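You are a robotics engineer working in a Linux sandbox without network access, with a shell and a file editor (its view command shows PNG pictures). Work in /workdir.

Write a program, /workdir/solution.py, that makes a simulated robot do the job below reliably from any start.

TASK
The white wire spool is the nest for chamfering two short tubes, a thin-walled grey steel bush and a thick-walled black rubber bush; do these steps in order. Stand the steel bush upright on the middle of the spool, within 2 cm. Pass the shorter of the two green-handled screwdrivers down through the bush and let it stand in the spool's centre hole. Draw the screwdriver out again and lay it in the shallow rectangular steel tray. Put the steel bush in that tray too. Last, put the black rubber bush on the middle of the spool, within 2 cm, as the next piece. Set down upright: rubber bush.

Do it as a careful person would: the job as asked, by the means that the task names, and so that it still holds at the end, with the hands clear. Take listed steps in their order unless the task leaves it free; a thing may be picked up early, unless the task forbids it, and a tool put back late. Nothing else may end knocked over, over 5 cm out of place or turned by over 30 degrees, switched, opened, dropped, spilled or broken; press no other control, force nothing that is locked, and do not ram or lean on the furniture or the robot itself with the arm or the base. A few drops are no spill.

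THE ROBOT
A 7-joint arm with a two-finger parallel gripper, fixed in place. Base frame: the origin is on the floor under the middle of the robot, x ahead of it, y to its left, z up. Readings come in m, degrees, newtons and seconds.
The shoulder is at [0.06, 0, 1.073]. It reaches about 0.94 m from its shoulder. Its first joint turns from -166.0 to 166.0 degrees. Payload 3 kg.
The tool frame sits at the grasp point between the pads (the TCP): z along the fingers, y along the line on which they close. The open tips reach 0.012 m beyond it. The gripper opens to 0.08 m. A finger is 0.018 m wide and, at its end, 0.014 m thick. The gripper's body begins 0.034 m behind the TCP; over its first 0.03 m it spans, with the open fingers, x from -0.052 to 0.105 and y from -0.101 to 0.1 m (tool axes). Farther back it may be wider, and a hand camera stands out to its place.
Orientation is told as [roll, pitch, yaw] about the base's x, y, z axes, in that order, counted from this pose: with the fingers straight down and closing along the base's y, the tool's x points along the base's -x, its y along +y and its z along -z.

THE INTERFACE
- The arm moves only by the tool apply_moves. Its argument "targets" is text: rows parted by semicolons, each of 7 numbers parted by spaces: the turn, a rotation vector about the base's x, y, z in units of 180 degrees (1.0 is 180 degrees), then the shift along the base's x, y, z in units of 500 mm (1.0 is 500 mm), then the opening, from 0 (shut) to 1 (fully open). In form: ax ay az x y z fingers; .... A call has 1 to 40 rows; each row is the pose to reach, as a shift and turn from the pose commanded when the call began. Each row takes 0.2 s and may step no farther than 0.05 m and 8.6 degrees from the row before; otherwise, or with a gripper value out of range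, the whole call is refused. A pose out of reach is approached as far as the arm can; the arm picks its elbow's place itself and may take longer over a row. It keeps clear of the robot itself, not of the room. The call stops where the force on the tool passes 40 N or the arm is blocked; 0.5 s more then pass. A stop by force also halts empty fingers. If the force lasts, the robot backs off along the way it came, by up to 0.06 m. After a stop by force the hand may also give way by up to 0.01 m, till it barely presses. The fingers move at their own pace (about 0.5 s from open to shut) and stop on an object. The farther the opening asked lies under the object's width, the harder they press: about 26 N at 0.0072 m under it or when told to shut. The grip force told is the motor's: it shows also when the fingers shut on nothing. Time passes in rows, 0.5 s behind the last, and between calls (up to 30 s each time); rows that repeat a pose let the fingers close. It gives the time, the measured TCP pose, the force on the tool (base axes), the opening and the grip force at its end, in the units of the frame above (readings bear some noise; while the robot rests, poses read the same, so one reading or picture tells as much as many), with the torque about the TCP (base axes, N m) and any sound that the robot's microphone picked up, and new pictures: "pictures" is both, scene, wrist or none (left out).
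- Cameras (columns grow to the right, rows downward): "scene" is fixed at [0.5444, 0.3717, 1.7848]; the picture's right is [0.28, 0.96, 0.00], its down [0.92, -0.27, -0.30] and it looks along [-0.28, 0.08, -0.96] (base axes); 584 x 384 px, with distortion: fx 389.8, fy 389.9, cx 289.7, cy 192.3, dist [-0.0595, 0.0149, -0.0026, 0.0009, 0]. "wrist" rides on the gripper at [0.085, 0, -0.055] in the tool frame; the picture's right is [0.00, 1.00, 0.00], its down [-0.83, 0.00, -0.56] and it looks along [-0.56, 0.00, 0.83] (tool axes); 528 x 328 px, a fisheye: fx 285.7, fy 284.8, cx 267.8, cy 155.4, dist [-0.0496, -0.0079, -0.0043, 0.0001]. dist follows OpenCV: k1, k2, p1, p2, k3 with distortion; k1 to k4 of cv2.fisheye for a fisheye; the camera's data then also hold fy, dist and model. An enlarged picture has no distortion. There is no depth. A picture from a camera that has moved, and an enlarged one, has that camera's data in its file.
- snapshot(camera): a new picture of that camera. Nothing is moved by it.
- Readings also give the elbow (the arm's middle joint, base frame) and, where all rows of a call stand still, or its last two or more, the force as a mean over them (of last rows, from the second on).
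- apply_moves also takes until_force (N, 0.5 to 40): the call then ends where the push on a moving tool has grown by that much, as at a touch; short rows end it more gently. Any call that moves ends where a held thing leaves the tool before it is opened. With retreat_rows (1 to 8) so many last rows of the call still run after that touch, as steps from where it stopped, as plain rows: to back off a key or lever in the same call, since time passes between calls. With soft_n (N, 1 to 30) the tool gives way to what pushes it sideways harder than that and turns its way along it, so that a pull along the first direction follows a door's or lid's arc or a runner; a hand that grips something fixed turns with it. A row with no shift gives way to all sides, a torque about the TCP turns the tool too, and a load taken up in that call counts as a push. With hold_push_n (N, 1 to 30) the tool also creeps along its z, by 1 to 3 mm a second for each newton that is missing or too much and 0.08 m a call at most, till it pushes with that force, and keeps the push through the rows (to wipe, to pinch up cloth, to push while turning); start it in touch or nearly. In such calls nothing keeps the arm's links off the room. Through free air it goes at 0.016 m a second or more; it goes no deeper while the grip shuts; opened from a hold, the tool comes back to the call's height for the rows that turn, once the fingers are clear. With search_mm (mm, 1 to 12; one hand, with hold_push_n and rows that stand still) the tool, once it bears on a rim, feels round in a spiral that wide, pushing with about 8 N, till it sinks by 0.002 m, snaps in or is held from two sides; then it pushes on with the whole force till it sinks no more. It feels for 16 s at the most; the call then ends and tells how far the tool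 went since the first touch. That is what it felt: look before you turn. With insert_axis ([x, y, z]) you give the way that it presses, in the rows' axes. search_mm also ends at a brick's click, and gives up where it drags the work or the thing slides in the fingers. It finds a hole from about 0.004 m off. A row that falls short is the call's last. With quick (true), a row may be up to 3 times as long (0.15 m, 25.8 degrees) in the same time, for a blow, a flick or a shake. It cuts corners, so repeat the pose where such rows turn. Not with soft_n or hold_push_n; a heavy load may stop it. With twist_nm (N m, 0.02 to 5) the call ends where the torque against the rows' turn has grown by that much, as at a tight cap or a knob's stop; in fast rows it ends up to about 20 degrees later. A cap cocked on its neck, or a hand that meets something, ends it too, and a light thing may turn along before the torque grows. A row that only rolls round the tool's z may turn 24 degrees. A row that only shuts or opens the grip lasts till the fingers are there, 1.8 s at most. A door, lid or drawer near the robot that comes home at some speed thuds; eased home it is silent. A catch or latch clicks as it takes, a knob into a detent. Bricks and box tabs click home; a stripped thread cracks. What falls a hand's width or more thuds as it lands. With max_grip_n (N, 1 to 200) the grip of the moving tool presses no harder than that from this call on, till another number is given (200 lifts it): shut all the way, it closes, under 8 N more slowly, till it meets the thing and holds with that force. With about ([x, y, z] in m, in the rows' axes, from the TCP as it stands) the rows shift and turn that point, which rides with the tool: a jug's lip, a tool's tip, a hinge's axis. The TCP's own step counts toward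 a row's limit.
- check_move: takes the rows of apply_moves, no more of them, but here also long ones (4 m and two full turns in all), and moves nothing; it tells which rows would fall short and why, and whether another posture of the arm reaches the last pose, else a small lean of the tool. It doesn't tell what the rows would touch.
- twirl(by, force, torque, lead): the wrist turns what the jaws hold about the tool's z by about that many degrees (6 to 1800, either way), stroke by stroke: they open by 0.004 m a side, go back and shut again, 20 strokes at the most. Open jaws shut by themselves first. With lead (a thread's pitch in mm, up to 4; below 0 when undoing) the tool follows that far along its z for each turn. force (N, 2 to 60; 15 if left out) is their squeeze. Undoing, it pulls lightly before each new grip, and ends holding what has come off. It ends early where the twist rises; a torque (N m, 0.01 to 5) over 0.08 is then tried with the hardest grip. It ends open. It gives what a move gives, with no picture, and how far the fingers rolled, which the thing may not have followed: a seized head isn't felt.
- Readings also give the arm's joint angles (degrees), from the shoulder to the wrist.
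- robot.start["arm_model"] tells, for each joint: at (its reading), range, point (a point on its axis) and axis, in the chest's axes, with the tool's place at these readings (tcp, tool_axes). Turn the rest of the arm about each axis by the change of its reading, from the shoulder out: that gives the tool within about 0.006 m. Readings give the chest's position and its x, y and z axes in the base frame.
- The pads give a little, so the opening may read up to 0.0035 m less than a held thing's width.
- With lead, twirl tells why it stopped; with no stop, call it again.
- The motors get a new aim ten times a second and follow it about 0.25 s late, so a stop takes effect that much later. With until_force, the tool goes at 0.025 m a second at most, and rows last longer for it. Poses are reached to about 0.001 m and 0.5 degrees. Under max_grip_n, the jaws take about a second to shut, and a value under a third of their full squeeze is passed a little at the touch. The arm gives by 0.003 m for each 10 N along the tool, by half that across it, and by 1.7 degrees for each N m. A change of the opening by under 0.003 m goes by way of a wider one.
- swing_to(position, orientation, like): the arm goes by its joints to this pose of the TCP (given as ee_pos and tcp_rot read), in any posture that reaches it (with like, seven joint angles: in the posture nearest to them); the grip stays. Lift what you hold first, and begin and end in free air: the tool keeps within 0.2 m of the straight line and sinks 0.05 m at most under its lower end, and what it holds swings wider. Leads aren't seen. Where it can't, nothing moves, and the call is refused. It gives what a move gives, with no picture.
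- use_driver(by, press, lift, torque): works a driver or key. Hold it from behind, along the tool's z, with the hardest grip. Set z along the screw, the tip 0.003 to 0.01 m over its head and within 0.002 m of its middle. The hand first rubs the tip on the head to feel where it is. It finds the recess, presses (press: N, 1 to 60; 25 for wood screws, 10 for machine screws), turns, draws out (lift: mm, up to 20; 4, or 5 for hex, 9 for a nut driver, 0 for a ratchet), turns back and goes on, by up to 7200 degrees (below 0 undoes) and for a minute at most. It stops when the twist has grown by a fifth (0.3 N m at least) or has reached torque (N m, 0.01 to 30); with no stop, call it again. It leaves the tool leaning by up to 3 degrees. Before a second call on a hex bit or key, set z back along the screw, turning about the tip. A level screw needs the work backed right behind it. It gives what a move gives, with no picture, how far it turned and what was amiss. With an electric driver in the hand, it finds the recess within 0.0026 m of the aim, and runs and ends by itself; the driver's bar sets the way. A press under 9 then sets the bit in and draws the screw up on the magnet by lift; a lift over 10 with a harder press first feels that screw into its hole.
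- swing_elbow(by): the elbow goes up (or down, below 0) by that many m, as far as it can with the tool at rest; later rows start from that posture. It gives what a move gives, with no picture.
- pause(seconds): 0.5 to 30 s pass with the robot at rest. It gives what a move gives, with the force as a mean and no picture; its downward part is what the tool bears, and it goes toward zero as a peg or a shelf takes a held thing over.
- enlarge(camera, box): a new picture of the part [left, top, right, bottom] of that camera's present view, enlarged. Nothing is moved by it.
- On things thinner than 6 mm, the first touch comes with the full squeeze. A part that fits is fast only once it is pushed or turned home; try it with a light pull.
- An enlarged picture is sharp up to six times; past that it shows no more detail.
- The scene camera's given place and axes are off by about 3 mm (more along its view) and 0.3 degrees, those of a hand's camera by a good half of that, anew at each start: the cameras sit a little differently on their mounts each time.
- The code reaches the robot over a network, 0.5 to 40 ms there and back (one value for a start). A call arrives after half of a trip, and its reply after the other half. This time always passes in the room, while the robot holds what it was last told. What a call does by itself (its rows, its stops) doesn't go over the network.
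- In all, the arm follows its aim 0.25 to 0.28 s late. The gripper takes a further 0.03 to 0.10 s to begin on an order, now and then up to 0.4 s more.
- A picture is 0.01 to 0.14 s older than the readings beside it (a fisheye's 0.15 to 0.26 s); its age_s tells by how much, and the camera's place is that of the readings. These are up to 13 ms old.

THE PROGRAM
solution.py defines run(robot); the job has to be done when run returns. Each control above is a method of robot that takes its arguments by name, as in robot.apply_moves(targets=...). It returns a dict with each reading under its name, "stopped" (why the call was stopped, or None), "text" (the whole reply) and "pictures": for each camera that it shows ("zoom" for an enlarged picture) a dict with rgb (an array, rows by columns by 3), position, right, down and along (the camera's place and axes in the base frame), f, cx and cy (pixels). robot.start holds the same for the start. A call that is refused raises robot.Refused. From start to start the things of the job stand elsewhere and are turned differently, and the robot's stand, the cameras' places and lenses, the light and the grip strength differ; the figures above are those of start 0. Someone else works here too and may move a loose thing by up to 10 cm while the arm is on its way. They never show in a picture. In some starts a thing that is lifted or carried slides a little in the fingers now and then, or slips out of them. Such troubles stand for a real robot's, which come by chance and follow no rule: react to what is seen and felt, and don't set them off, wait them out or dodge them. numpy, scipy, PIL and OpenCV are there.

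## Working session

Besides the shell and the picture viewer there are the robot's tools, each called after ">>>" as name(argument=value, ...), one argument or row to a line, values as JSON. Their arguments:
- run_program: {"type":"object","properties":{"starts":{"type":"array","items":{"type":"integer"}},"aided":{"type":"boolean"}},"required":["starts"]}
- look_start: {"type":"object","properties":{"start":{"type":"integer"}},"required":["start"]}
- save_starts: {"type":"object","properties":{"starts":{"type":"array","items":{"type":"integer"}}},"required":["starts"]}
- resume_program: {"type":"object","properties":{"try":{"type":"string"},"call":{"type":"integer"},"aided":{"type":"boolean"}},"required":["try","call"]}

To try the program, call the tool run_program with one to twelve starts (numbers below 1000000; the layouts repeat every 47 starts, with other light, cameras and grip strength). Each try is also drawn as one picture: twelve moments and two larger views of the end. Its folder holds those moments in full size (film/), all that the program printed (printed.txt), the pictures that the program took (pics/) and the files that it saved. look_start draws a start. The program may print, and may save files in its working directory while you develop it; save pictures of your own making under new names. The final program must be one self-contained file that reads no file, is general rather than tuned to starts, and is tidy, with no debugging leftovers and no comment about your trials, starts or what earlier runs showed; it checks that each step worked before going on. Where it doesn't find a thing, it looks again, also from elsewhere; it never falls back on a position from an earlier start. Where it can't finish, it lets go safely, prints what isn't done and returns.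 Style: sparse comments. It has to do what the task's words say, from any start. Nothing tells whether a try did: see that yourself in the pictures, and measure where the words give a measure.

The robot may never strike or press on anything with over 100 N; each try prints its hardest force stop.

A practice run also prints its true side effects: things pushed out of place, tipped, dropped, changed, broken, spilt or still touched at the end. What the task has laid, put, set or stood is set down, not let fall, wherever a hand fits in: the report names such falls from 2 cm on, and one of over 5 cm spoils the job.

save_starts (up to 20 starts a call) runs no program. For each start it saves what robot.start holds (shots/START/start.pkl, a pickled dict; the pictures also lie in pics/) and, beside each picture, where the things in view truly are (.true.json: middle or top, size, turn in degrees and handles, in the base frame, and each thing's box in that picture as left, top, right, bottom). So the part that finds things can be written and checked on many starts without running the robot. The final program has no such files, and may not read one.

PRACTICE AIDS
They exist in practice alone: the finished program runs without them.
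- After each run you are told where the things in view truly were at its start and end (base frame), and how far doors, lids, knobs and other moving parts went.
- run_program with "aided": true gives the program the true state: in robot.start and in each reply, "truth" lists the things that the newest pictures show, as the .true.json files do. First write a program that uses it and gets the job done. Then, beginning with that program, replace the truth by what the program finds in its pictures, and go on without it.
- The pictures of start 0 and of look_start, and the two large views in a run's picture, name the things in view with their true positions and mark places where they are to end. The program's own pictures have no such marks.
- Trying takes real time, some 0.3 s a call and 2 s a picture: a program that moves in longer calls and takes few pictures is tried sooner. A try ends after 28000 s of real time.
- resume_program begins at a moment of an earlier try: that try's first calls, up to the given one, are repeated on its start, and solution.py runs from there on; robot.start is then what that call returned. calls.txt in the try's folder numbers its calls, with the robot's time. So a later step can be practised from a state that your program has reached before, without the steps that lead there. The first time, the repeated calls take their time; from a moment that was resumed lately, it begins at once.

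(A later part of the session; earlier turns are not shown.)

```bash
cd /workdir && cat src/d_job.py | tail -n +401; cat src/t_log.py
```

```text
            room = np.minimum(room, tray_distance(self.things['tray'], body) if other == 'tray' else distance)
        outward = unit((spots - self.arm.kinematics.shoulder) * [1, 1, 0])
        bias = 40 * np.maximum(0, 0.07 - room.min(1)) + 3 * level_distance(spots, near) + np.abs(np.sum(ways * outward, 1) - 0.4)
        bias += 8 * np.maximum(0, WIRE_REACH - 0.08 - level_distance(spots, self.things['spool'].centre))
        chosen = [i for i in np.argsort(bias)[:60] if room[i].min() > 0.03]
        if not chosen:
            return [], 0.0
        azimuths = bearing(ways[chosen])
        later = [Pose(spots[i] + 0.018 * UP, hand_axes(azimuth, 40 * (name == 'driver'))) for i, azimuth in zip(chosen, azimuths)]
        poses = [resting_pose(name, in_hand, spots[i], BENCH, azimuth + 180 * (in_hand.axis[0] < 0))
                 for i, azimuth in zip(chosen, azimuths)]
        return poses, bias[chosen] + self.plan.rate(later, name)[1]

    def rate_places(self, name, in_hand, placings):
        poses, bias = placings(name, in_hand)
        if not poses:
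            return poses, None, np.array([np.inf])
        joints, cost = self.plan.rate(poses, name)
        return poses, joints, cost + bias + settling_cost(name, poses[0].R @ in_hand.axis)

    # Handling

    def rate_grasps(self, name, placings):
        thing, poses, bias = self.things[name], [], []
        floor = floor_under(self.things, thing.centre)
        for group, cost in grasps(name, thing, floor if thing.centre[2] > floor else BENCH):
            poses += group
            bias += [*cost + self.rate_places(name, to_tool(group[0], thing), placings)[2].min()]
        joints, cost = self.plan.rate(poses, name)
        return poses, joints, cost + bias + self.plan.snagging(poses, name), min(bias)

    def choose_grasps(self, name, placings):
        """Grasps fit for the place, or, where those are all awkward, for setting the thing on the bench first."""
        poses, joints, cost, best = self.rate_grasps(name, placings)
        if cost.min() < min(best + 4.5 + 2 * self.detours, WORST_COST):
            return poses, joints, cost
        return self.rate_grasps(name, self.on_bench)[:3]

    def drag_clear(self, name, grasps):
        """Where other things hinder every grasp, slide the thing into the open under the shut fingertips."""
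        arm, plan, (centre, axis) = self.arm, self.plan, self.things[name]
        hindrance = plan.hindrance(grasps, name).min()
        if hindrance < 5 or self.on_the_spool(name):
            return False
        shift, later = plan.best_drag(name, grasps[::len(grasps) // 60 + 1])
        rise = GRIP_RADIUS if name == 'driver' else BUSHES[name].height / 2 if upright(self.things[name]) else BUSHES[name].outer
        axes = [hand_axes(azimuth, tilt) for tilt in (0, 12, 24) for azimuth in range(0, 360, 15)]
        presses = [Pose(centre + rise * UP - 0.012 * R[:, 2], R) for R in axes]
        joints, cost = plan.rate(presses, name, 0.0)
        cost = np.maximum(cost, plan.rate([shifted(pose, shift) for pose in presses], name, 0.0)[1])
        if later + cost.min() / 2 + self.drags > hindrance or cost.min() > WORST_COST:
            return False
        self.drags, arm.opening = self.drags + 1, 0.0
        press = plan.reach(presses, joints, plan.ranked(joints, cost + np.repeat([0, 1.5, 3], 24)), 0.04)
        arm.settle(raised(press, 0.025))
        if arm.lower(press.p[2] - 0.008, press.p[2] + 0.008):
            arm.drag(shift)
            self.things[name] = Thing(centre + shift, axis)
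        arm.rise(0.04, 0.005)
        return True

    def line_up(self, name, placings):
        """Bring the open hand over the thing as it now lies, and return the pose in which to take it."""
        arm, plan, eyes = self.arm, self.plan, self.eyes
        unseen = 0
        for _ in range(8):
            arm.opening, eyes.strands = OPEN_WIDTH[name], NO_POINTS
            _, joints, cost = self.choose_grasps(name, placings)
            eyes.note_wire(name, self.look(name, joints[np.argmin(cost + 0.25 * np.abs(joints - arm.joints).sum(1))]))
            if np.any(level_distance(eyes.strands, self.things[name].centre) < 0.045):
                plan.face(name, self.things[name].centre, 0.17, dislike=from_above)
                eyes.note_wire(name, eyes.shoot())
            poses, joints, cost = self.choose_grasps(name, placings)
            if self.drag_clear(name, [poses[i] for i in np.flatnonzero(np.isfinite(cost))] or poses):
                continue
            grasp = plan.reach(poses, joints, plan.ranked(joints, cost), 0.05)
            before = self.things[name]
            if eyes.find(name, eyes.shoot(), before.centre, 0.03):
                shift = (self.things[name].centre - before.centre) * [1, 1, 0]
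                if np.linalg.norm(shift) < 0.007 and self.things[name].axis @ before.axis > 0.97:
                    return shifted(grasp, shift)
            self.things[name], unseen = before, unseen + 1
            if unseen > 2:
                return grasp
        raise Setback(f'the {NAMES[name]} could not be got at')

    def pick(self, name, placings):
        arm = self.arm
        self.set_down.discard(name)
        grasp = self.line_up(name, placings)
        arm.settle(raised(grasp, 0.035))
        if arm.lower(grasp.p[2], grasp.p[2] + 0.004, 4.0) and arm.pose.p[2] > grasp.p[2] + 0.003:
            raise Setback(f'the hand met something above the {NAMES[name]}')
        arm.grip(name, self.things[name])
        self.fresh.discard(name)
        if name == 'driver' and upright(self.things[name]):
            arm.rise(0.12, 0.006)
            self.eyes.check_grip(self.eyes.shoot())
        else:
            arm.rise(0.04, 0.01)

    def carry(self, placings, above):
        arm = self.arm
        poses, joints, cost = self.rate_places(arm.held, arm.in_hand, placings)
        if not poses:
            raise Setback(f'there is no place for the {NAMES[arm.held]}')
        return self.plan.reach(poses, joints, self.plan.ranked(joints, cost), above)

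    def let_go(self):
        arm = self.arm
        name = arm.held
        arm.rise(0.0007)
        self.things[name] = to_room(arm.pose, arm.in_hand)
        arm.open(OPEN_WIDTH[name])
        self.failures = 0

    def put(self, placings, target):
        arm, eyes = self.arm, self.eyes
        name = arm.held
        for attempt in range(2):
            place = self.carry(placings, 0.05)
            view = eyes.shoot()
            eyes.check_grip(view)
            if target is None or eyes.still_there(target, view) or attempt:
                break
            self.look(target)
        place = nearest(placings(name, arm.in_hand)[0] or [place], place)
        arm.settle(raised(place, 0.04))
        if not arm.lower(place.p[2] - 0.012, place.p[2] + 0.014, 6.0 if name == 'driver' else 3.0):
            raise Setback(f'nothing bore the {NAMES[name]} where it was to be set down')
        if arm.pose.p[2] > place.p[2] + (0.016 if target else 0.035):
            raise Setback(f'the {NAMES[name]} met something on its way down')
        self.let_go()
        self.set_down.add(name)
        arm.rise(0.06)
        self.look(name)

    def feel_through(self, place):
        """Lower the screwdriver; where its handle catches on the bush's rim, feel round for the bore. True once it is down."""
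        arm, z = self.arm, place.p[2]
        touched = arm.lower(z - 0.012, z + 0.082)
        for turn in (0, 60, -60, 120, -120, 180):
            if not (touched and z + 0.011 < arm.pose.p[2] < z + 0.03):
                break
            arm.rise(0.004)
            arm.settle(Pose(at_height(place.p + 0.003 * heading(bearing(place.R[:, 0]) + turn), arm.aim.p[2]), place.R))
            touched = arm.lower(z - 0.012, z + 0.082)
        return touched and arm.pose.p[2] < z + 0.011

    def stand_driver(self):
        """Pass the held screwdriver through the bush; let go of it only once it is felt and seen to be in."""
        arm, eyes = self.arm, self.eyes
        place = self.carry(self.in_hole, 0.10)
        eyes.check_grip(eyes.shoot())
        sag = Rotation.from_euler('y', -SAG_GUESSES[self.failures], degrees=True)
        sagged = Thing(arm.in_hand.centre, sag.apply(arm.in_hand.axis))
        place = nearest(self.in_hole('driver', sagged)[0] or [place], place)
        arm.settle(raised(place, 0.09))
        if not self.feel_through(place) or (eyes.collar(eyes.shoot()) or COLLAR) > COLLAR - 0.01:
            arm.move(raised(place, 0.10), 0.006)
            raise Setback('the screwdriver did not go through the bush into the hole')
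        arm.in_hand = sagged
        self.let_go()
        arm.move(shifted(arm.aim, -0.055 * arm.aim.R[:, 2]), 0.01)
        arm.wait(2.0)
        if not (eyes.find('driver', eyes.shoot(), self.things['driver'].centre, 0.03) and upright(self.things['driver'])):
            self.look('driver')
        self.driver_stood = upright(self.things['driver']) and self.on_the_spool('driver')

    # What is done and what is due

    def on_the_spool(self, name):
        centre = self.things[name].centre
        return name != self.arm.held and centre[2] > SPOOL_TOP and level_distance(centre, self.things['spool'].centre) < SPOOL_RADIUS

    def nested(self, name, within):
        thing = self.things[name]
        return (name in self.set_down and self.on_the_spool(name) and top_up(thing)
                and level_distance(thing.centre, self.things['spool'].centre) < within)

    def stowed(self, name):
        centres, _ = body_spheres(name, self.things[name])
        return (name in self.set_down and (name == 'driver' or top_up(self.things[name]))
                and tray_distance(self.things['tray'], centres).max() < 0 and centres[:, 2].max() < TRAY_RIM)

    def steps_left(self):
        steps = [(self.driver_stood or self.nested('steel', 0.006), 'steel', self.on_spool, 'spool', 'stand the steel bush on the spool'),
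                 (self.driver_stood, 'driver', self.in_hole, 'spool', 'stand the screwdriver in the spool'),
                 (self.stowed('driver'), 'driver', self.in_tray, 'tray', 'lay the screwdriver in the tray'),
                 (self.stowed('steel'), 'steel', self.in_tray, 'tray', 'put the steel bush in the tray'),
                 (self.nested('rubber', 0.010), 'rubber', self.on_spool, 'spool', 'stand the rubber bush on the spool')]
        return [Step(*step) for done, *step in steps if not done]

    def advance(self, step):
        """Take the next action toward the step."""
        arm = self.arm
        in_the_way = [name for name in ('driver', 'steel', 'rubber')
                      if step.placings == self.on_spool and name != step.name and self.on_the_spool(name)]
        if arm.held and (arm.held != step.name or in_the_way or self.failures >= len(SAG_GUESSES)
                         or self.rate_places(arm.held, arm.in_hand, step.placings)[2].min() >= WORST_COST):
            self.detours += 1
            self.put(self.on_bench, None)
        elif step.target not in self.fresh:
            self.look('steel' if step.placings == self.in_hole else step.target)
            self.fresh.add(step.target)
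        elif in_the_way:
            self.pick(in_the_way[0], self.on_bench)
        elif not arm.held:
            self.pick(step.name, step.placings)
        elif step.placings == self.in_hole:
            self.stand_driver()
        else:
            self.put(step.placings, step.target)

    def recover(self, trouble):
        arm = self.arm
        print(f'{trouble}; trying again')
        self.failures += 1
        self.fresh.clear()
        if isinstance(trouble, Slip):
            centre, axis = to_room(arm.pose, arm.in_hand)
            axis = heading(bearing(axis)) if trouble.name == 'driver' else axis
            self.things[trouble.name] = Thing(at_height(centre, floor_under(self.things, centre) + 0.012), axis)
            self.eyes.glimpse, self.failures = None, 0
        if arm.aim.p[2] < SWING_HEIGHT:
            arm.follow(between(arm.aim, raised(arm.aim, 0.05), 0.01))
        if isinstance(trouble, Slip):
            arm.open(OPEN_WIDTH[trouble.name])
            self.look(trouble.name)
            if self.on_the_spool('steel'):
                self.look('steel')

    def work(self):
        self.survey()
        trouble, gauged, reviewed = None, False, False
        for _ in range(90):
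            try:
                if trouble:
                    last, trouble = trouble, None
                    self.recover(last)
                if not gauged:
                    gauged = True
                    self.gauge()
                steps = self.steps_left()
                if steps:
                    reviewed = False
                    self.advance(steps[0])
                elif reviewed:
                    return
                else:
                    for name in ('tray', 'driver', 'steel'):
                        self.look(name)
                    reviewed = True
            except (Setback, self.arm.robot.Refused) as error:
                if self.failures > 9:
                    raise Lost(error) from error
                trouble = error

    def leave(self):
        """Set down whatever is still held, and lift the hand clear."""
        arm = self.arm
        troubles = Setback, Lost, arm.robot.Refused
        if arm.held:
            with suppress(*troubles):
                self.put(self.on_bench, None)
        if arm.held:
            with suppress(*troubles):
                arm.lower(BENCH, BENCH + 0.04)
        with suppress(*troubles):
            arm.open(max(arm.width, 0.05))
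            arm.follow(between(arm.aim, raised(arm.aim, 0.10), 0.02))


def run(robot):
    job = Job(robot)
    try:
        job.work()
    except (Lost, Setback, robot.Refused) as error:
        print(f'Giving up: {error}.')
    finally:
        job.leave()
    if len(job.things) < len(NAMES):
        print('Not done: the job could not be begun.')
    else:
        for step in job.steps_left():
            print(f'Not done: {step.words}.')


# ---- development logging (not part of the final program) ----
import pickle, time, traceback
LOG=[]; OUT=open('log.txt','w')
TN={'winding wire spool':'spool','parts tray':'tray','steel bush':'steel','hard rubber bush':'rubber','short screwdriver':'driver'}
STATE={'truth':[], 't':0}
def say(*a):
    print('%6.1f'%STATE['t'],*a,file=OUT); OUT.flush()
def true_of(n):
    t=[t for t in STATE['truth'] if TN.get(t['name'])==n]
    return t[-1] if t else None
def err(n,th):
    t=true_of(n)
    if t is None or th is None: return None
    c=np.array(t.get('centre',t.get('top')),float); m=th.centre+(.0385*th.axis if n=='driver' else 0)
    d=(m-c)*1e3
    return (d[:2] if n in('spool','tray') else d).round(1),'tilt',t.get('tilt'),t.get('foot_top_z')
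def wrap(obj,name,after=None,before=None):
    f=getattr(obj,name) if not isinstance(obj,dict) else obj[name]
    def g(*a,**k):
        if before: before(*a,**k)
        r=f(*a,**k)
        if after: after(r,*a,**k)
        return r
    g.__name__=name
    if isinstance(obj,dict): obj[name]=g
    else: setattr(obj,name,g)
_run=run
def nm(x): return getattr(x,'__name__',x)
def run(robot):
    np.set_printoptions(precision=3,suppress=True,linewidth=200)
    if 'scene' not in (robot.start.get('pictures') or {}): robot.start['pictures']=robot.snapshot(camera='scene')['pictures']
    T0=time.time(); STATE['truth']=robot.start.get('truth',[]); J={}
    def moved(r,**k):
        STATE['t']=r['t']
        if r['stopped']: say('   STOP',r['stopped'][:50],r['ee_pos'],r['force'],r['gripper_width'])
    wrap(robot,'apply_moves',moved); wrap(robot,'swing_to',lambda r,**k:say('   SWING',r['stopped']))
    wrap(robot,'check_move',lambda r,**k:'short' in r['text'] and say('   CHECK',r['text'][:230].replace('\n',' ')))
    def shot(r,camera,box=None):
        if r.get('truth') is not None and not box: STATE['truth']=r['truth']
        j=J['job']; a=j.arm; c=dict(list(r['pictures'].values())[0]); c['rgb']=cv2.imencode('.png',c['rgb'])[1]
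        LOG.append(dict(mount=j.eyes.mount_error.copy(),camera=camera,zoom=bool(box),cam=c,truth=STATE['truth'],p=a.pose.p,R=a.pose.R,joints=a.joints,width=a.width,held=a.held,in_hand=tuple(a.in_hand) if a.held else None,things={k:tuple(v) for k,v in j.things.items()}))
    wrap(robot,'snapshot',shot); wrap(robot,'enlarge',shot)
    wrap(Job,'__init__',lambda r,s,rb:J.update(job=s))
    wrap(Eyes,'find',lambda r,s,n,v,c,h:say('  find',n,'#%d'%(len(LOG)-1),r,s.things[n].centre if r else '',s.things[n].axis.round(2) if r and n!='spool' else '',*(err(n,s.things[n]) or ['-']) if r else ''))
    wrap(Eyes,'survey',lambda r,s,v,n:say('  survey',n,'missing',r,[(k,err(k,s.things[k])[0]) for k in n if k in s.things and true_of(k)]))
    wrap(Eyes,'still_there',lambda r,s,n,v:say('  still',n,r))
    def gripped(r,s,v):
        a=s.arm; e=err(a.held,to_room(a.pose,a.in_hand))
        say('  inhand',a.held,'#%d'%(len(LOG)-1),'w %.4f'%a.width,a.in_hand.centre*1e3,'ang %.1f'%np.degrees(np.arctan2(a.in_hand.axis[2],a.in_hand.axis[0])),'toolerr',(a.pose.R.T@e[0],*e[1:]) if e else None)
    wrap(Eyes,'check_grip',gripped)
    G=globals()
    wrap(G,'best_bush',lambda r,v,p,f:(LOG and LOG[-1].setdefault('spots',[]).append((p,f)),say('    bush #%d'%(len(LOG)-1),'%.2f'%r[0],r[1],'up' if upright(r[2]) else 'lying',r[2].centre)))
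    wrap(G,'top_shows',lambda r,*a:say('    topshows %.2f'%r))
    wrap(G,'collar_place',lambda r,*a:say('    collar',r and round(r*1e3,1)))
    wrap(Eyes,'learn_mount',lambda r,s,x:say('  mount',r,s.mount_error*1e3,[p[:2] for p,_,_ in x]))
    wrap(Eyes,'note_wire',lambda r,s,n,v:len(s.strands) and say('  wire #%d'%(len(LOG)-1),len(s.strands)))
    wrap(Planner,'best_drag',lambda r,s,n,g:say('  best_drag',r,'hindrance %.1f'%s.hindrance(g,n).min()))
    wrap(Planner,'draw_clear',lambda r,s:say('  DRAWCLEAR',s.arm.pose.p,np.degrees(s.arm.joints).round()))
    wrap(Arm,'swing',lambda r,s,*a:say('  swing',r))
    wrap(Arm,'drag',lambda r,s,b:say('  DRAG',b,s.pose.p))
    wrap(G,'lying_driver',lambda r,*a:say('    lying %.2f'%r[0],r[1].centre))
    wrap(G,'standing_driver',lambda r,*a:r[0]>.2 and say('    standing %.2f'%r[0],r[1].centre,r[1].axis))
    wrap(G,'leaning_driver',lambda r,*a:say('    leaning %.2f'%r[0],r[1].centre,r[1].axis))
    for f in ('find_spool','find_tray'): wrap(G,f,lambda r,*a,f=f:say('    '+f,['%.2f'%x[0] for x in r[:3]]))
    for m in ('pick','put','stand_driver','look','search','recover','let_go','leave'):
        wrap(Job,m,before=lambda s,*a,m=m,**k:say(m,*[nm(x) for x in a if not isinstance(x,np.ndarray)],'(%.0fs)'%(time.time()-T0)))
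    wrap(Job,'choose_grasps',lambda r,s,n,p:say('  grasp cost %.2f'%r[2].min()))
    wrap(Arm,'lower',lambda r,s,z,*a:say('  lower',r,'%.1f mm above end'%((s.pose.p[2]-z)*1e3)))
    wrap(Arm,'grip',lambda r,s,*a:say('  grip %.4f'%s.width,s.in_hand.centre*1e3,s.in_hand.axis))
    if 'inject' in G: inject(robot,J)
    try: _run(robot)
    except Exception: say(traceback.format_exc()); raise
    finally:
        say('end (%.0fs)'%(time.time()-T0)); pickle.dump(LOG,open('log.pkl','wb'))
```

```bash
cd /workdir && cat src/c3_map.py src/c2_driver.py
```

```text
def thing_hull(name, thing, margin):
    """Points whose convex hull holds the thing, grown by the margin."""
    if name == 'spool':
        return np.vstack([at_height(thing.centre, z) + circle(SPOOL_RADIUS + margin, 16)[0] for z in (BENCH, SPOOL_TOP)])
    if name == 'tray':
        corners = np.array([[1, 1], [1, -1], [-1, 1], [-1, -1]]) * (TRAY_HALF + margin)
        return np.vstack([at_height(thing.centre, z) + corners @ [thing.axis, np.cross(UP, thing.axis)]
                          for z in (BENCH, TRAY_RIM)])
    return np.vstack([centre + (radius + margin) * BALL for centre, radius in zip(*body_spheres(name, thing))])


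class BenchMap:
    """Where the bench is bare, and where other things lie or stand on it, from scene pictures."""

    def __init__(self, edge):
        self.edge, self.middle, self.half, self.cell = edge, edge.centre + 0.3 * edge.axis, 0.9, 0.005
        self.known = self.used = False

    def add(self, view, things):
        """Fill in what was hidden so far; tell how much of the bench the robot still hides."""
        top = TopView(view, self.middle, self.half, self.cell)
        in_frame = view.frames(view.project(top.points), 4)
        on_bench = self.inward(top.points) > 0.02
        shown = on_bench & view.sees(top.points)
        for name, thing in things.items():
            view.cover(thing_hull(name, thing, 0.018))
        free = on_bench & view.sees(top.points)
        shade = top.log.mean(2)
        bare = np.quantile(shade[free], 0.7)
        for _ in range(2):
            weight = (free & (shade > bare - 0.3)).astype(np.float32)
            total, share = (cv2.GaussianBlur(a, (0, 0), 0.1 / self.cell) for a in (shade * weight, weight))
            bare = total / (share + 1e-6)
        rough = cv2.morphologyEx(cv2.medianBlur(top.log, 3), cv2.MORPH_GRADIENT, disc(1)).max(2)
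        used = cv2.morphologyEx((free & ((shade < bare - 0.6) | (rough > 0.15))).astype(np.uint8), cv2.MORPH_CLOSE, disc(4))
        beyond = on_bench & ~in_frame
        self.used = np.where(self.known, self.used, ndimage.binary_fill_holes(used | beyond) & (free | beyond))
        self.known = self.known | shown
        tall = cv2.morphologyEx(self.used.astype(np.uint8), cv2.MORPH_OPEN, disc(0.03 / self.cell)) > 0
        self.to_tall, self.to_used = (
            self.cell * (ndimage.distance_transform_edt(~mask) - ndimage.distance_transform_edt(mask)).astype(np.float32)
            for mask in (tall, self.used))
        return np.sum(on_bench & in_frame & ~self.known) * self.cell ** 2

    def inward(self, points):
        return (points - self.edge.centre) @ self.edge.axis

    def read(self, grid, points):
        return sample(grid, ((points - self.middle + self.half)[..., :2] / self.cell).clip(0, len(grid) - 1))


class Eyes:
    """Keeps track of where the things are, with the scene camera and the hand camera."""

    def __init__(self, robot, arm):
        self.robot, self.arm = robot, arm
        self.things, self.glimpse = {}, None
        self.mount_error, self.strands = np.zeros(3), NO_POINTS
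        self.map = BenchMap(find_bench_edge(self.masked('scene', robot.start['pictures']['scene']), arm.kinematics.shoulder))

    def masked(self, camera, picture):
        arm, view = self.arm, View(camera, picture)
        fingers = finger_points(arm.width)
        if camera == 'scene':
            view.cover_spheres(*arm.spheres())
            parts = [1.1 * np.vstack([HAND_POINTS, fingers])]
        else:
            view.eye -= arm.pose.R @ self.mount_error
            parts = [(fingers[fingers[:, 1] * side > 0, None] + 0.0015 * BALL).reshape(-1, 3) for side in (1, -1)]
            parts += [box_points((-0.02, 0.023), (y, y + 0.02), (-0.032, -0.05), 0.05) for y in np.arange(-0.11, 0.11, 0.02)]
        for part in parts:
            view.cover(arm.pose.p + part @ arm.pose.R.T)
        if arm.held:
            centres, radii = body_spheres(arm.held, to_room(arm.pose, arm.in_hand))
            view.cover_spheres(centres, radii + 0.003)
        return view

    def shoot(self, camera='wrist'):
        return self.masked(camera, self.robot.snapshot(camera=camera)['pictures'][camera])

    def closer(self, view, point):
        """An enlarged picture of the point's surroundings, where the view is too coarse for a bush."""
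        if view.pixel_size(point) < 0.0005:
            return view
        size = np.array(view.shade.shape[::-1])
        half = max(0.055 / view.pixel_size(point), size[0] / 12)
        corner = np.clip(view.project(point) - half, 0, size - 2 * half - 1)
        box = [int(value) for value in (*corner, *corner + 2 * half)]
        return self.masked(view.camera, self.robot.enlarge(camera=view.camera, box=box)['pictures']['zoom'])

    def in_range(self, points):
        return (self.map.inward(points) > -0.008) & (level_distance(points, self.arm.kinematics.shoulder) < REACH)

    def bushes(self, view, centre, half, expected=False):
        """The bushes that show near the centre, likeliest first: name and pose."""
        spool = self.things.get('spool')

        def on_bench(points):
            allowed = self.in_range(points)
            if np.any(self.map.known):
                allowed &= self.map.read(self.map.to_tall, points) > -0.01
            if spool:
                sights = (view.eye - points) / (view.eye[2] - points[..., 2:])
                allowed &= level_distance(points + sights * (SPOOL_TOP - points[..., 2:]), spool.centre) > SPOOL_RADIUS - 0.005
                allowed &= level_distance(points, spool.centre) > SPOOL_RADIUS - 0.01
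            return allowed

        spots = bush_spots(view, centre, half, BENCH, 4 + int(10 * half), on_bench)
        if spool and level_distance(centre, spool.centre) < half + SPOOL_RADIUS:
            spots += bush_spots(view, spool.centre, SPOOL_RADIUS, SPOOL_TOP, 1, lambda points: True)
        trials = [(centre, floor_under(self.things, centre), 0.27)] if expected else []
        trials += [(point, floor if floor == SPOOL_TOP else min(floor_under(self.things, point), TRAY_FLOOR), 0.33)
                   for value, point, floor in sorted(spots, key=lambda spot: -spot[0]) if value > 0.3]
        for point, floor, least in trials:
            close = self.closer(view, point)
            score, name, thing = best_bush(close, point, floor)
            if score > least:
                yield name, Thing(thing.centre, self.top_end(name, thing, close))

    def top_end(self, name, thing, view):
        """The way the bush's top points: as its wall shows, else as before, or the way it has toppled."""
        toward = facing_end(view, thing)
        shown = top_shows(view, thing.centre, toward) if name == 'steel' and view.camera == 'wrist' else 0
        if abs(shown) > 0.3:
            return toward * np.sign(shown)
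        centre, axis = self.things.get(name, thing)
        likely = axis + 0.4 * UP + 0.4 * axis[2] * unit((thing.centre - centre) * [1, 1, 0])
        return toward * (1 if toward @ likely >= 0 else -1)

    def propped(self, driver):
        """Whether the screwdriver, lying flat like this, would run into another thing."""
        centres, radii = body_spheres('driver', driver)
        on_spool = level_distance(centres, self.things['spool'].centre) < SPOOL_RADIUS + radii - 0.003
        on_rim = np.abs(tray_distance(self.things['tray'], centres) + 0.002) < radii
        on_bush = [level_distance(centres, self.things[name].centre) < 0.01 + radii for name in BUSHES if name in self.things]
        return np.any([on_spool, on_rim, *on_bush]) or self.map.read(self.map.to_tall, centres).min() < 0

    def driver(self, view, centre, half):
        fits = []
        for blob in green_blobs(view, centre):
            point = blob_points(blob, BENCH + GRIP_RADIUS).mean(0)
            flat = lying_driver(blob, min(floor_under(self.things, point), TRAY_FLOOR))
            fits.append((*flat, blob, view.camera == 'scene' or not self.propped(flat[1])))
            if 'spool' in self.things:
                fits.append((*standing_driver(blob, self.things['spool']), blob, True))
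        fits = [fit for fit in fits if fit[0] > 0.15 and self.in_range(fit[1].centre) and level_distance(fit[1].centre, centre) < half]
        if not fits:
            return None
        score, thing, blob, settled = max(fits, key=lambda fit: fit[0])
        if view.camera == 'scene':
            return thing
        if settled and score > (0.65 if upright(thing) else 0.78):
            self.glimpse = None
            return thing
        if self.glimpse and unit(self.glimpse.rays.mean(0)) @ unit(blob.rays.mean(0)) < 0.94:
            score, leaning = leaning_driver([blob, self.glimpse])
            if score > 0.68:
                return leaning
        self.glimpse = blob
        self.things['driver'] = thing
        return None

    def bush(self, name, view, centre, half):
        expected = name in self.things and level_distance(self.things[name].centre, centre) < 0.001
        for kind, thing in self.bushes(view, centre, half, expected):
            if kind == name:
                return thing
            if thing.centre[2] > SPOOL_TOP:
                self.things[kind] = thing
        return None

    def find(self, name, view, centre, half):
        """Look for the thing within `half` of the centre, and note where it is."""
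        if name in BUSHES:
            thing = self.bush(name, view, centre, half)
        elif name == 'driver':
            thing = self.driver(view, centre, half)
        else:
            fits = (find_spool if name == 'spool' else find_tray)(view, centre, half)
            least = 0.52 if name == 'tray' else 0.62 if view.camera == 'scene' else 0.33
            thing = next((fit for score, fit in fits if score > least and self.map.inward(fit.centre) > 0
                          and level_distance(fit.centre, centre) < half), None)
        if thing is None:
            return False
        if name in ('spool', 'tray') and name in self.things:
            for other in ('steel', 'rubber', 'driver'):
                if other in self.things and floor_under({name: self.things[name]}, self.things[other].centre) > BENCH:
                    centre, axis = self.things[other]
                    self.things[other] = Thing(centre + thing.centre - self.things[name].centre, axis)
        self.things[name] = thing
        return True

    def survey(self, view, names):
        """Look for the things all over the bench; tell which were not found."""
        missing = [name for name in names if name not in BUSHES and not self.find(name, view, self.map.middle, 0.7)]
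        bushes = [name for name in names if name in BUSHES]
        for name, thing in self.bushes(view, self.map.middle, 0.7) if bushes else ():
            if name in bushes:
                bushes.remove(name)
                self.things[name] = thing
            if not bushes:
                break
        return missing + bushes

    def still_there(self, name, view):
        centre, axis = self.things[name]
        if name == 'spool':
            return self.find(name, view, centre, 0.015)
        x = np.array([*centre[:2], bearing(axis)]) + box_points((-0.004, 0.004), (-0.004, 0.004), (-1, 1), 0.006)
        return tray_fit(view, x, 0.005, 0.2).max() > 0.35

    def note_wire(self, name, view):
        """Note where the spool's loose wire runs near the thing."""
        thing, self.strands = self.things[name], NO_POINTS
        if level_distance(thing.centre, self.things['spool'].centre) > WIRE_REACH or name == 'driver' and upright(thing):
            return
        if name in BUSHES:
            grown = BUSHES[name]._replace(outer=BUSHES[name].outer + 0.0007)
            view.cover(bush_outline(grown, thing.centre[None], thing.axis[None], view.eye)[0][0][0])
        centres, radii = body_spheres('driver', self.things['driver'])
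        view.cover_spheres(centres, radii + 0.003)
        self.strands = find_strands(view, thing.centre)

    def learn_mount(self, sightings):
        """From sightings (centre, view, tool axes) of the spool, work out the hand camera's offset on its mount."""
        A, b = [0.25 * np.eye(5)[2:]], [np.zeros(3)]
        for centre, view, R in sightings:
            slope = (view.eye - centre)[:2] / (centre - view.eye)[2]
            A += [np.c_[np.eye(2), np.c_[np.eye(2), slope] @ R], 0.5 * np.r_[0, 0, R[2]][None]]
            b += [centre[:2], [0.5 * (spool_height(view, centre) - SPOOL_TOP)]]
        A, b = np.vstack(A), np.concatenate(b)
        x = np.linalg.lstsq(A, b, rcond=None)[0]
        if np.abs(A @ x - b).max() > 0.0018:
            return None
        self.mount_error += x[2:]
        return x[:2]

    def collar(self, view):
        return collar_place(view, to_room(self.arm.pose, self.arm.in_hand))

    def check_grip(self, view):
        """Keep up with a held screwdriver that has slid along its axis."""
        centre, axis = self.arm.in_hand
        collar = self.collar(view) if self.arm.held == 'driver' and axis[0] > 0 and axis[2] > -0.1 else None
        if collar is not None and abs(collar - COLLAR) > 0.002:
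            self.arm.in_hand = Thing(centre + (collar - COLLAR) * axis, axis)


# The handle as a chain of spheres: place along the axis, radius.
HANDLE_KNOTS = np.array([(-0.0175, 0.0055), (-0.0135, 0.0098), (0.0130, 0.0100), (0.0200, 0.0079), (0.0265, 0.0067),
                         (0.0310, 0.0080), (0.0360, 0.0094), (0.0395, 0.0058)])
HANDLE_ALONG = np.linspace(HANDLE_KNOTS[0, 0], HANDLE_KNOTS[-1, 0], 30)
HANDLE_RADII = np.interp(HANDLE_ALONG, *HANDLE_KNOTS.T)
BLADE = 0.011
GREEN = 0.36
STRIP_STEP = 0.0003

Blob = namedtuple('Blob', 'view rays')


def greenness(view):
    smooth = cv2.GaussianBlur(view.rgb, (0, 0), 0.6)
    return smooth @ np.float32([-0.7, 1, -0.3]) / (smooth[..., 1] + 6)


def green_blobs(view, point):
    """Vividly green patches about as far away as the point, each as the rays through its outline."""
    green, size = cv2.resize(greenness(view), None, fx=2, fy=2), view.pixel_size(point)
    level = 0.26 if view.camera == 'scene' else GREEN
    mask = cv2.morphologyEx((green > level).astype(np.uint8), cv2.MORPH_CLOSE, disc(min(14, 2 + 0.008 / size)))
    labels, _ = ndimage.label(mask)
    clear, vivid = cv2.erode(view.clear, disc(1)), green > level + 0.1
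    blobs = []
    for label in np.unique(labels[vivid & (mask > 0)]):
        patch = labels == label
        outline = cv2.findContours(patch.astype(np.uint8), cv2.RETR_EXTERNAL, cv2.CHAIN_APPROX_NONE)[0][0]
        uv = outline[::len(outline) // 120 + 1, 0] / 2 - 0.25
        seen = sample(clear, uv) > 0.99
        if seen.sum() > 30 and len(outline) * size > 0.08 and vivid[patch].mean() > 0.1:
            blobs.append(Blob(view, view.rays(uv[seen])))
    return blobs


def handle_gaps(blob, thing):
    """By how much each ray of the outline misses the handle's surface."""
    offsets = thing.centre + HANDLE_ALONG[:, None] * thing.axis - blob.view.eye
    misses = np.sqrt(np.maximum(np.sum(offsets ** 2, 1) - (blob.rays @ offsets.T) ** 2, 0))
    return (misses - HANDLE_RADII).min(1)


def shaft_shows(view, thing):
    """How well edges run along the two sides of the screwdriver's shaft."""
    along = thing.centre + np.linspace(COLLAR + 0.005, TIP - BLADE, 20)[:, None] * thing.axis
    side = unit(np.cross(thing.axis, thing.centre - view.eye))
    half = max(0.002, 1.1 * view.pixel_size(thing.centre))
    lines = [np.vstack([along + (shift + k) * side for k in (half, -half)]) for shift in np.linspace(-0.003, 0.003, 13)]
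    return view.fit(np.array(lines), 0.002 * thing.axis, 0.7)[0].max()


def fit_handle(blobs, model, start, slack=np.inf):
    """The pose `model(x)` that best explains the blobs, with x held near `start` by `slack`, and its score."""
    def gaps(x):
        return np.concatenate([handle_gaps(blob, model(start + x)) for blob in blobs]) / tolerance

    def residuals(x):
        misfit = gaps(x)
        return np.r_[misfit / (1 + misfit ** 2) ** 0.3, x / slack]

    tolerance = 0.0007 + 0.25 * blobs[0].view.pixel_size(model(start).centre)
    x = optimize.least_squares(residuals, 0 * start, x_scale='jac', max_nfev=30).x
    misfit = gaps(x) - np.clip(np.median(gaps(x)), -0.7, 0.9)
    thing, score = model(start + x), np.mean(1 / (1 + (misfit / 1.5) ** 2))
    for blob in blobs:
        sights = unit(thing.centre + HANDLE_ALONG[:, None] * thing.axis - blob.view.eye)
        reached = np.arccos(np.minimum(1, (blob.rays @ sights.T).max(0))) * np.linalg.norm(thing.centre - blob.view.eye)
        score -= 0.5 * np.mean((reached > 0.014) & blob.view.sees(blob.view.eye + sights)) / len(blobs)
    return score + 0.1 * np.mean([shaft_shows(blob.view, thing) for blob in blobs]), thing


def blob_points(blob, z):
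    return blob.view.eye + blob.rays * (z - blob.view.eye[2]) / np.minimum(blob.rays[:, 2:], -1e-3)


def lying_driver(blob, floor):
    def model(x):
        return Thing(at_height(x, floor + GRIP_RADIUS), heading(100 * x[2]))

    points = blob_points(blob, floor + GRIP_RADIUS)
    middle = points.mean(0)
    way = bearing(np.linalg.svd(points - middle, full_matrices=False)[2][0])
    starts = [np.r_[(middle - 0.011 * heading(angle))[:2], angle / 100] for angle in (way, way + 180)]
    return max((fit_handle([blob], model, start) for start in starts), key=lambda fit: fit[0])


def standing_driver(blob, spool):
    def model(x):
        tip = at_height(x, BENCH)
        axis = unit(tip - at_height(x[2:], SPOOL_TOP))
        return Thing(tip - TIP * axis, axis)

    return fit_handle([blob], model, np.tile(spool.centre[:2], 2), 0.002)


def leaning_driver(blobs):
    """The screwdriver in any pose, from its blobs in two views."""
    def model(x):
        return Thing(x[:3], unit(x[3:]))

    across = [np.eye(3) - np.outer(*[unit(blob.rays.mean(0))] * 2) for blob in blobs]
    middle = np.linalg.lstsq(sum(across), sum(a @ blob.view.eye for a, blob in zip(across, blobs)), rcond=None)[0]
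    axes = [UP, -UP, *heading(np.arange(0, 360, 60))]
    return max((fit_handle(blobs, model, np.r_[middle - 0.011 * axis, axis], 1.0) for axis in axes), key=lambda fit: fit[0])


def collar_place(view, thing):
    """How far along the screwdriver's axis the green of its handle is seen to end; None where too little shows."""
    along, across = np.arange(-0.05, 0.08, STRIP_STEP), np.arange(-0.015, 0.015, STRIP_STEP)
    side = unit(np.cross(thing.axis, thing.centre - view.eye))
    uv = view.project(thing.centre + along[:, None, None] * thing.axis + across[:, None] * side)
    green = sample(greenness(view), uv) > GREEN
    widths = STRIP_STEP * np.sum((green.cumsum(1) > 0) & (green[:, ::-1].cumsum(1)[:, ::-1] > 0), 1)
    middle = np.argmax(ndimage.uniform_filter1d(widths, 80))
    end = middle + np.argmax(np.cumsum(np.clip((widths[middle:] - 0.006) / 0.004, -1, 1)))
    return along[end] if widths.sum() * STRIP_STEP > 0.0003 and view.frames(uv[end, len(across) // 2], 3) else None
```

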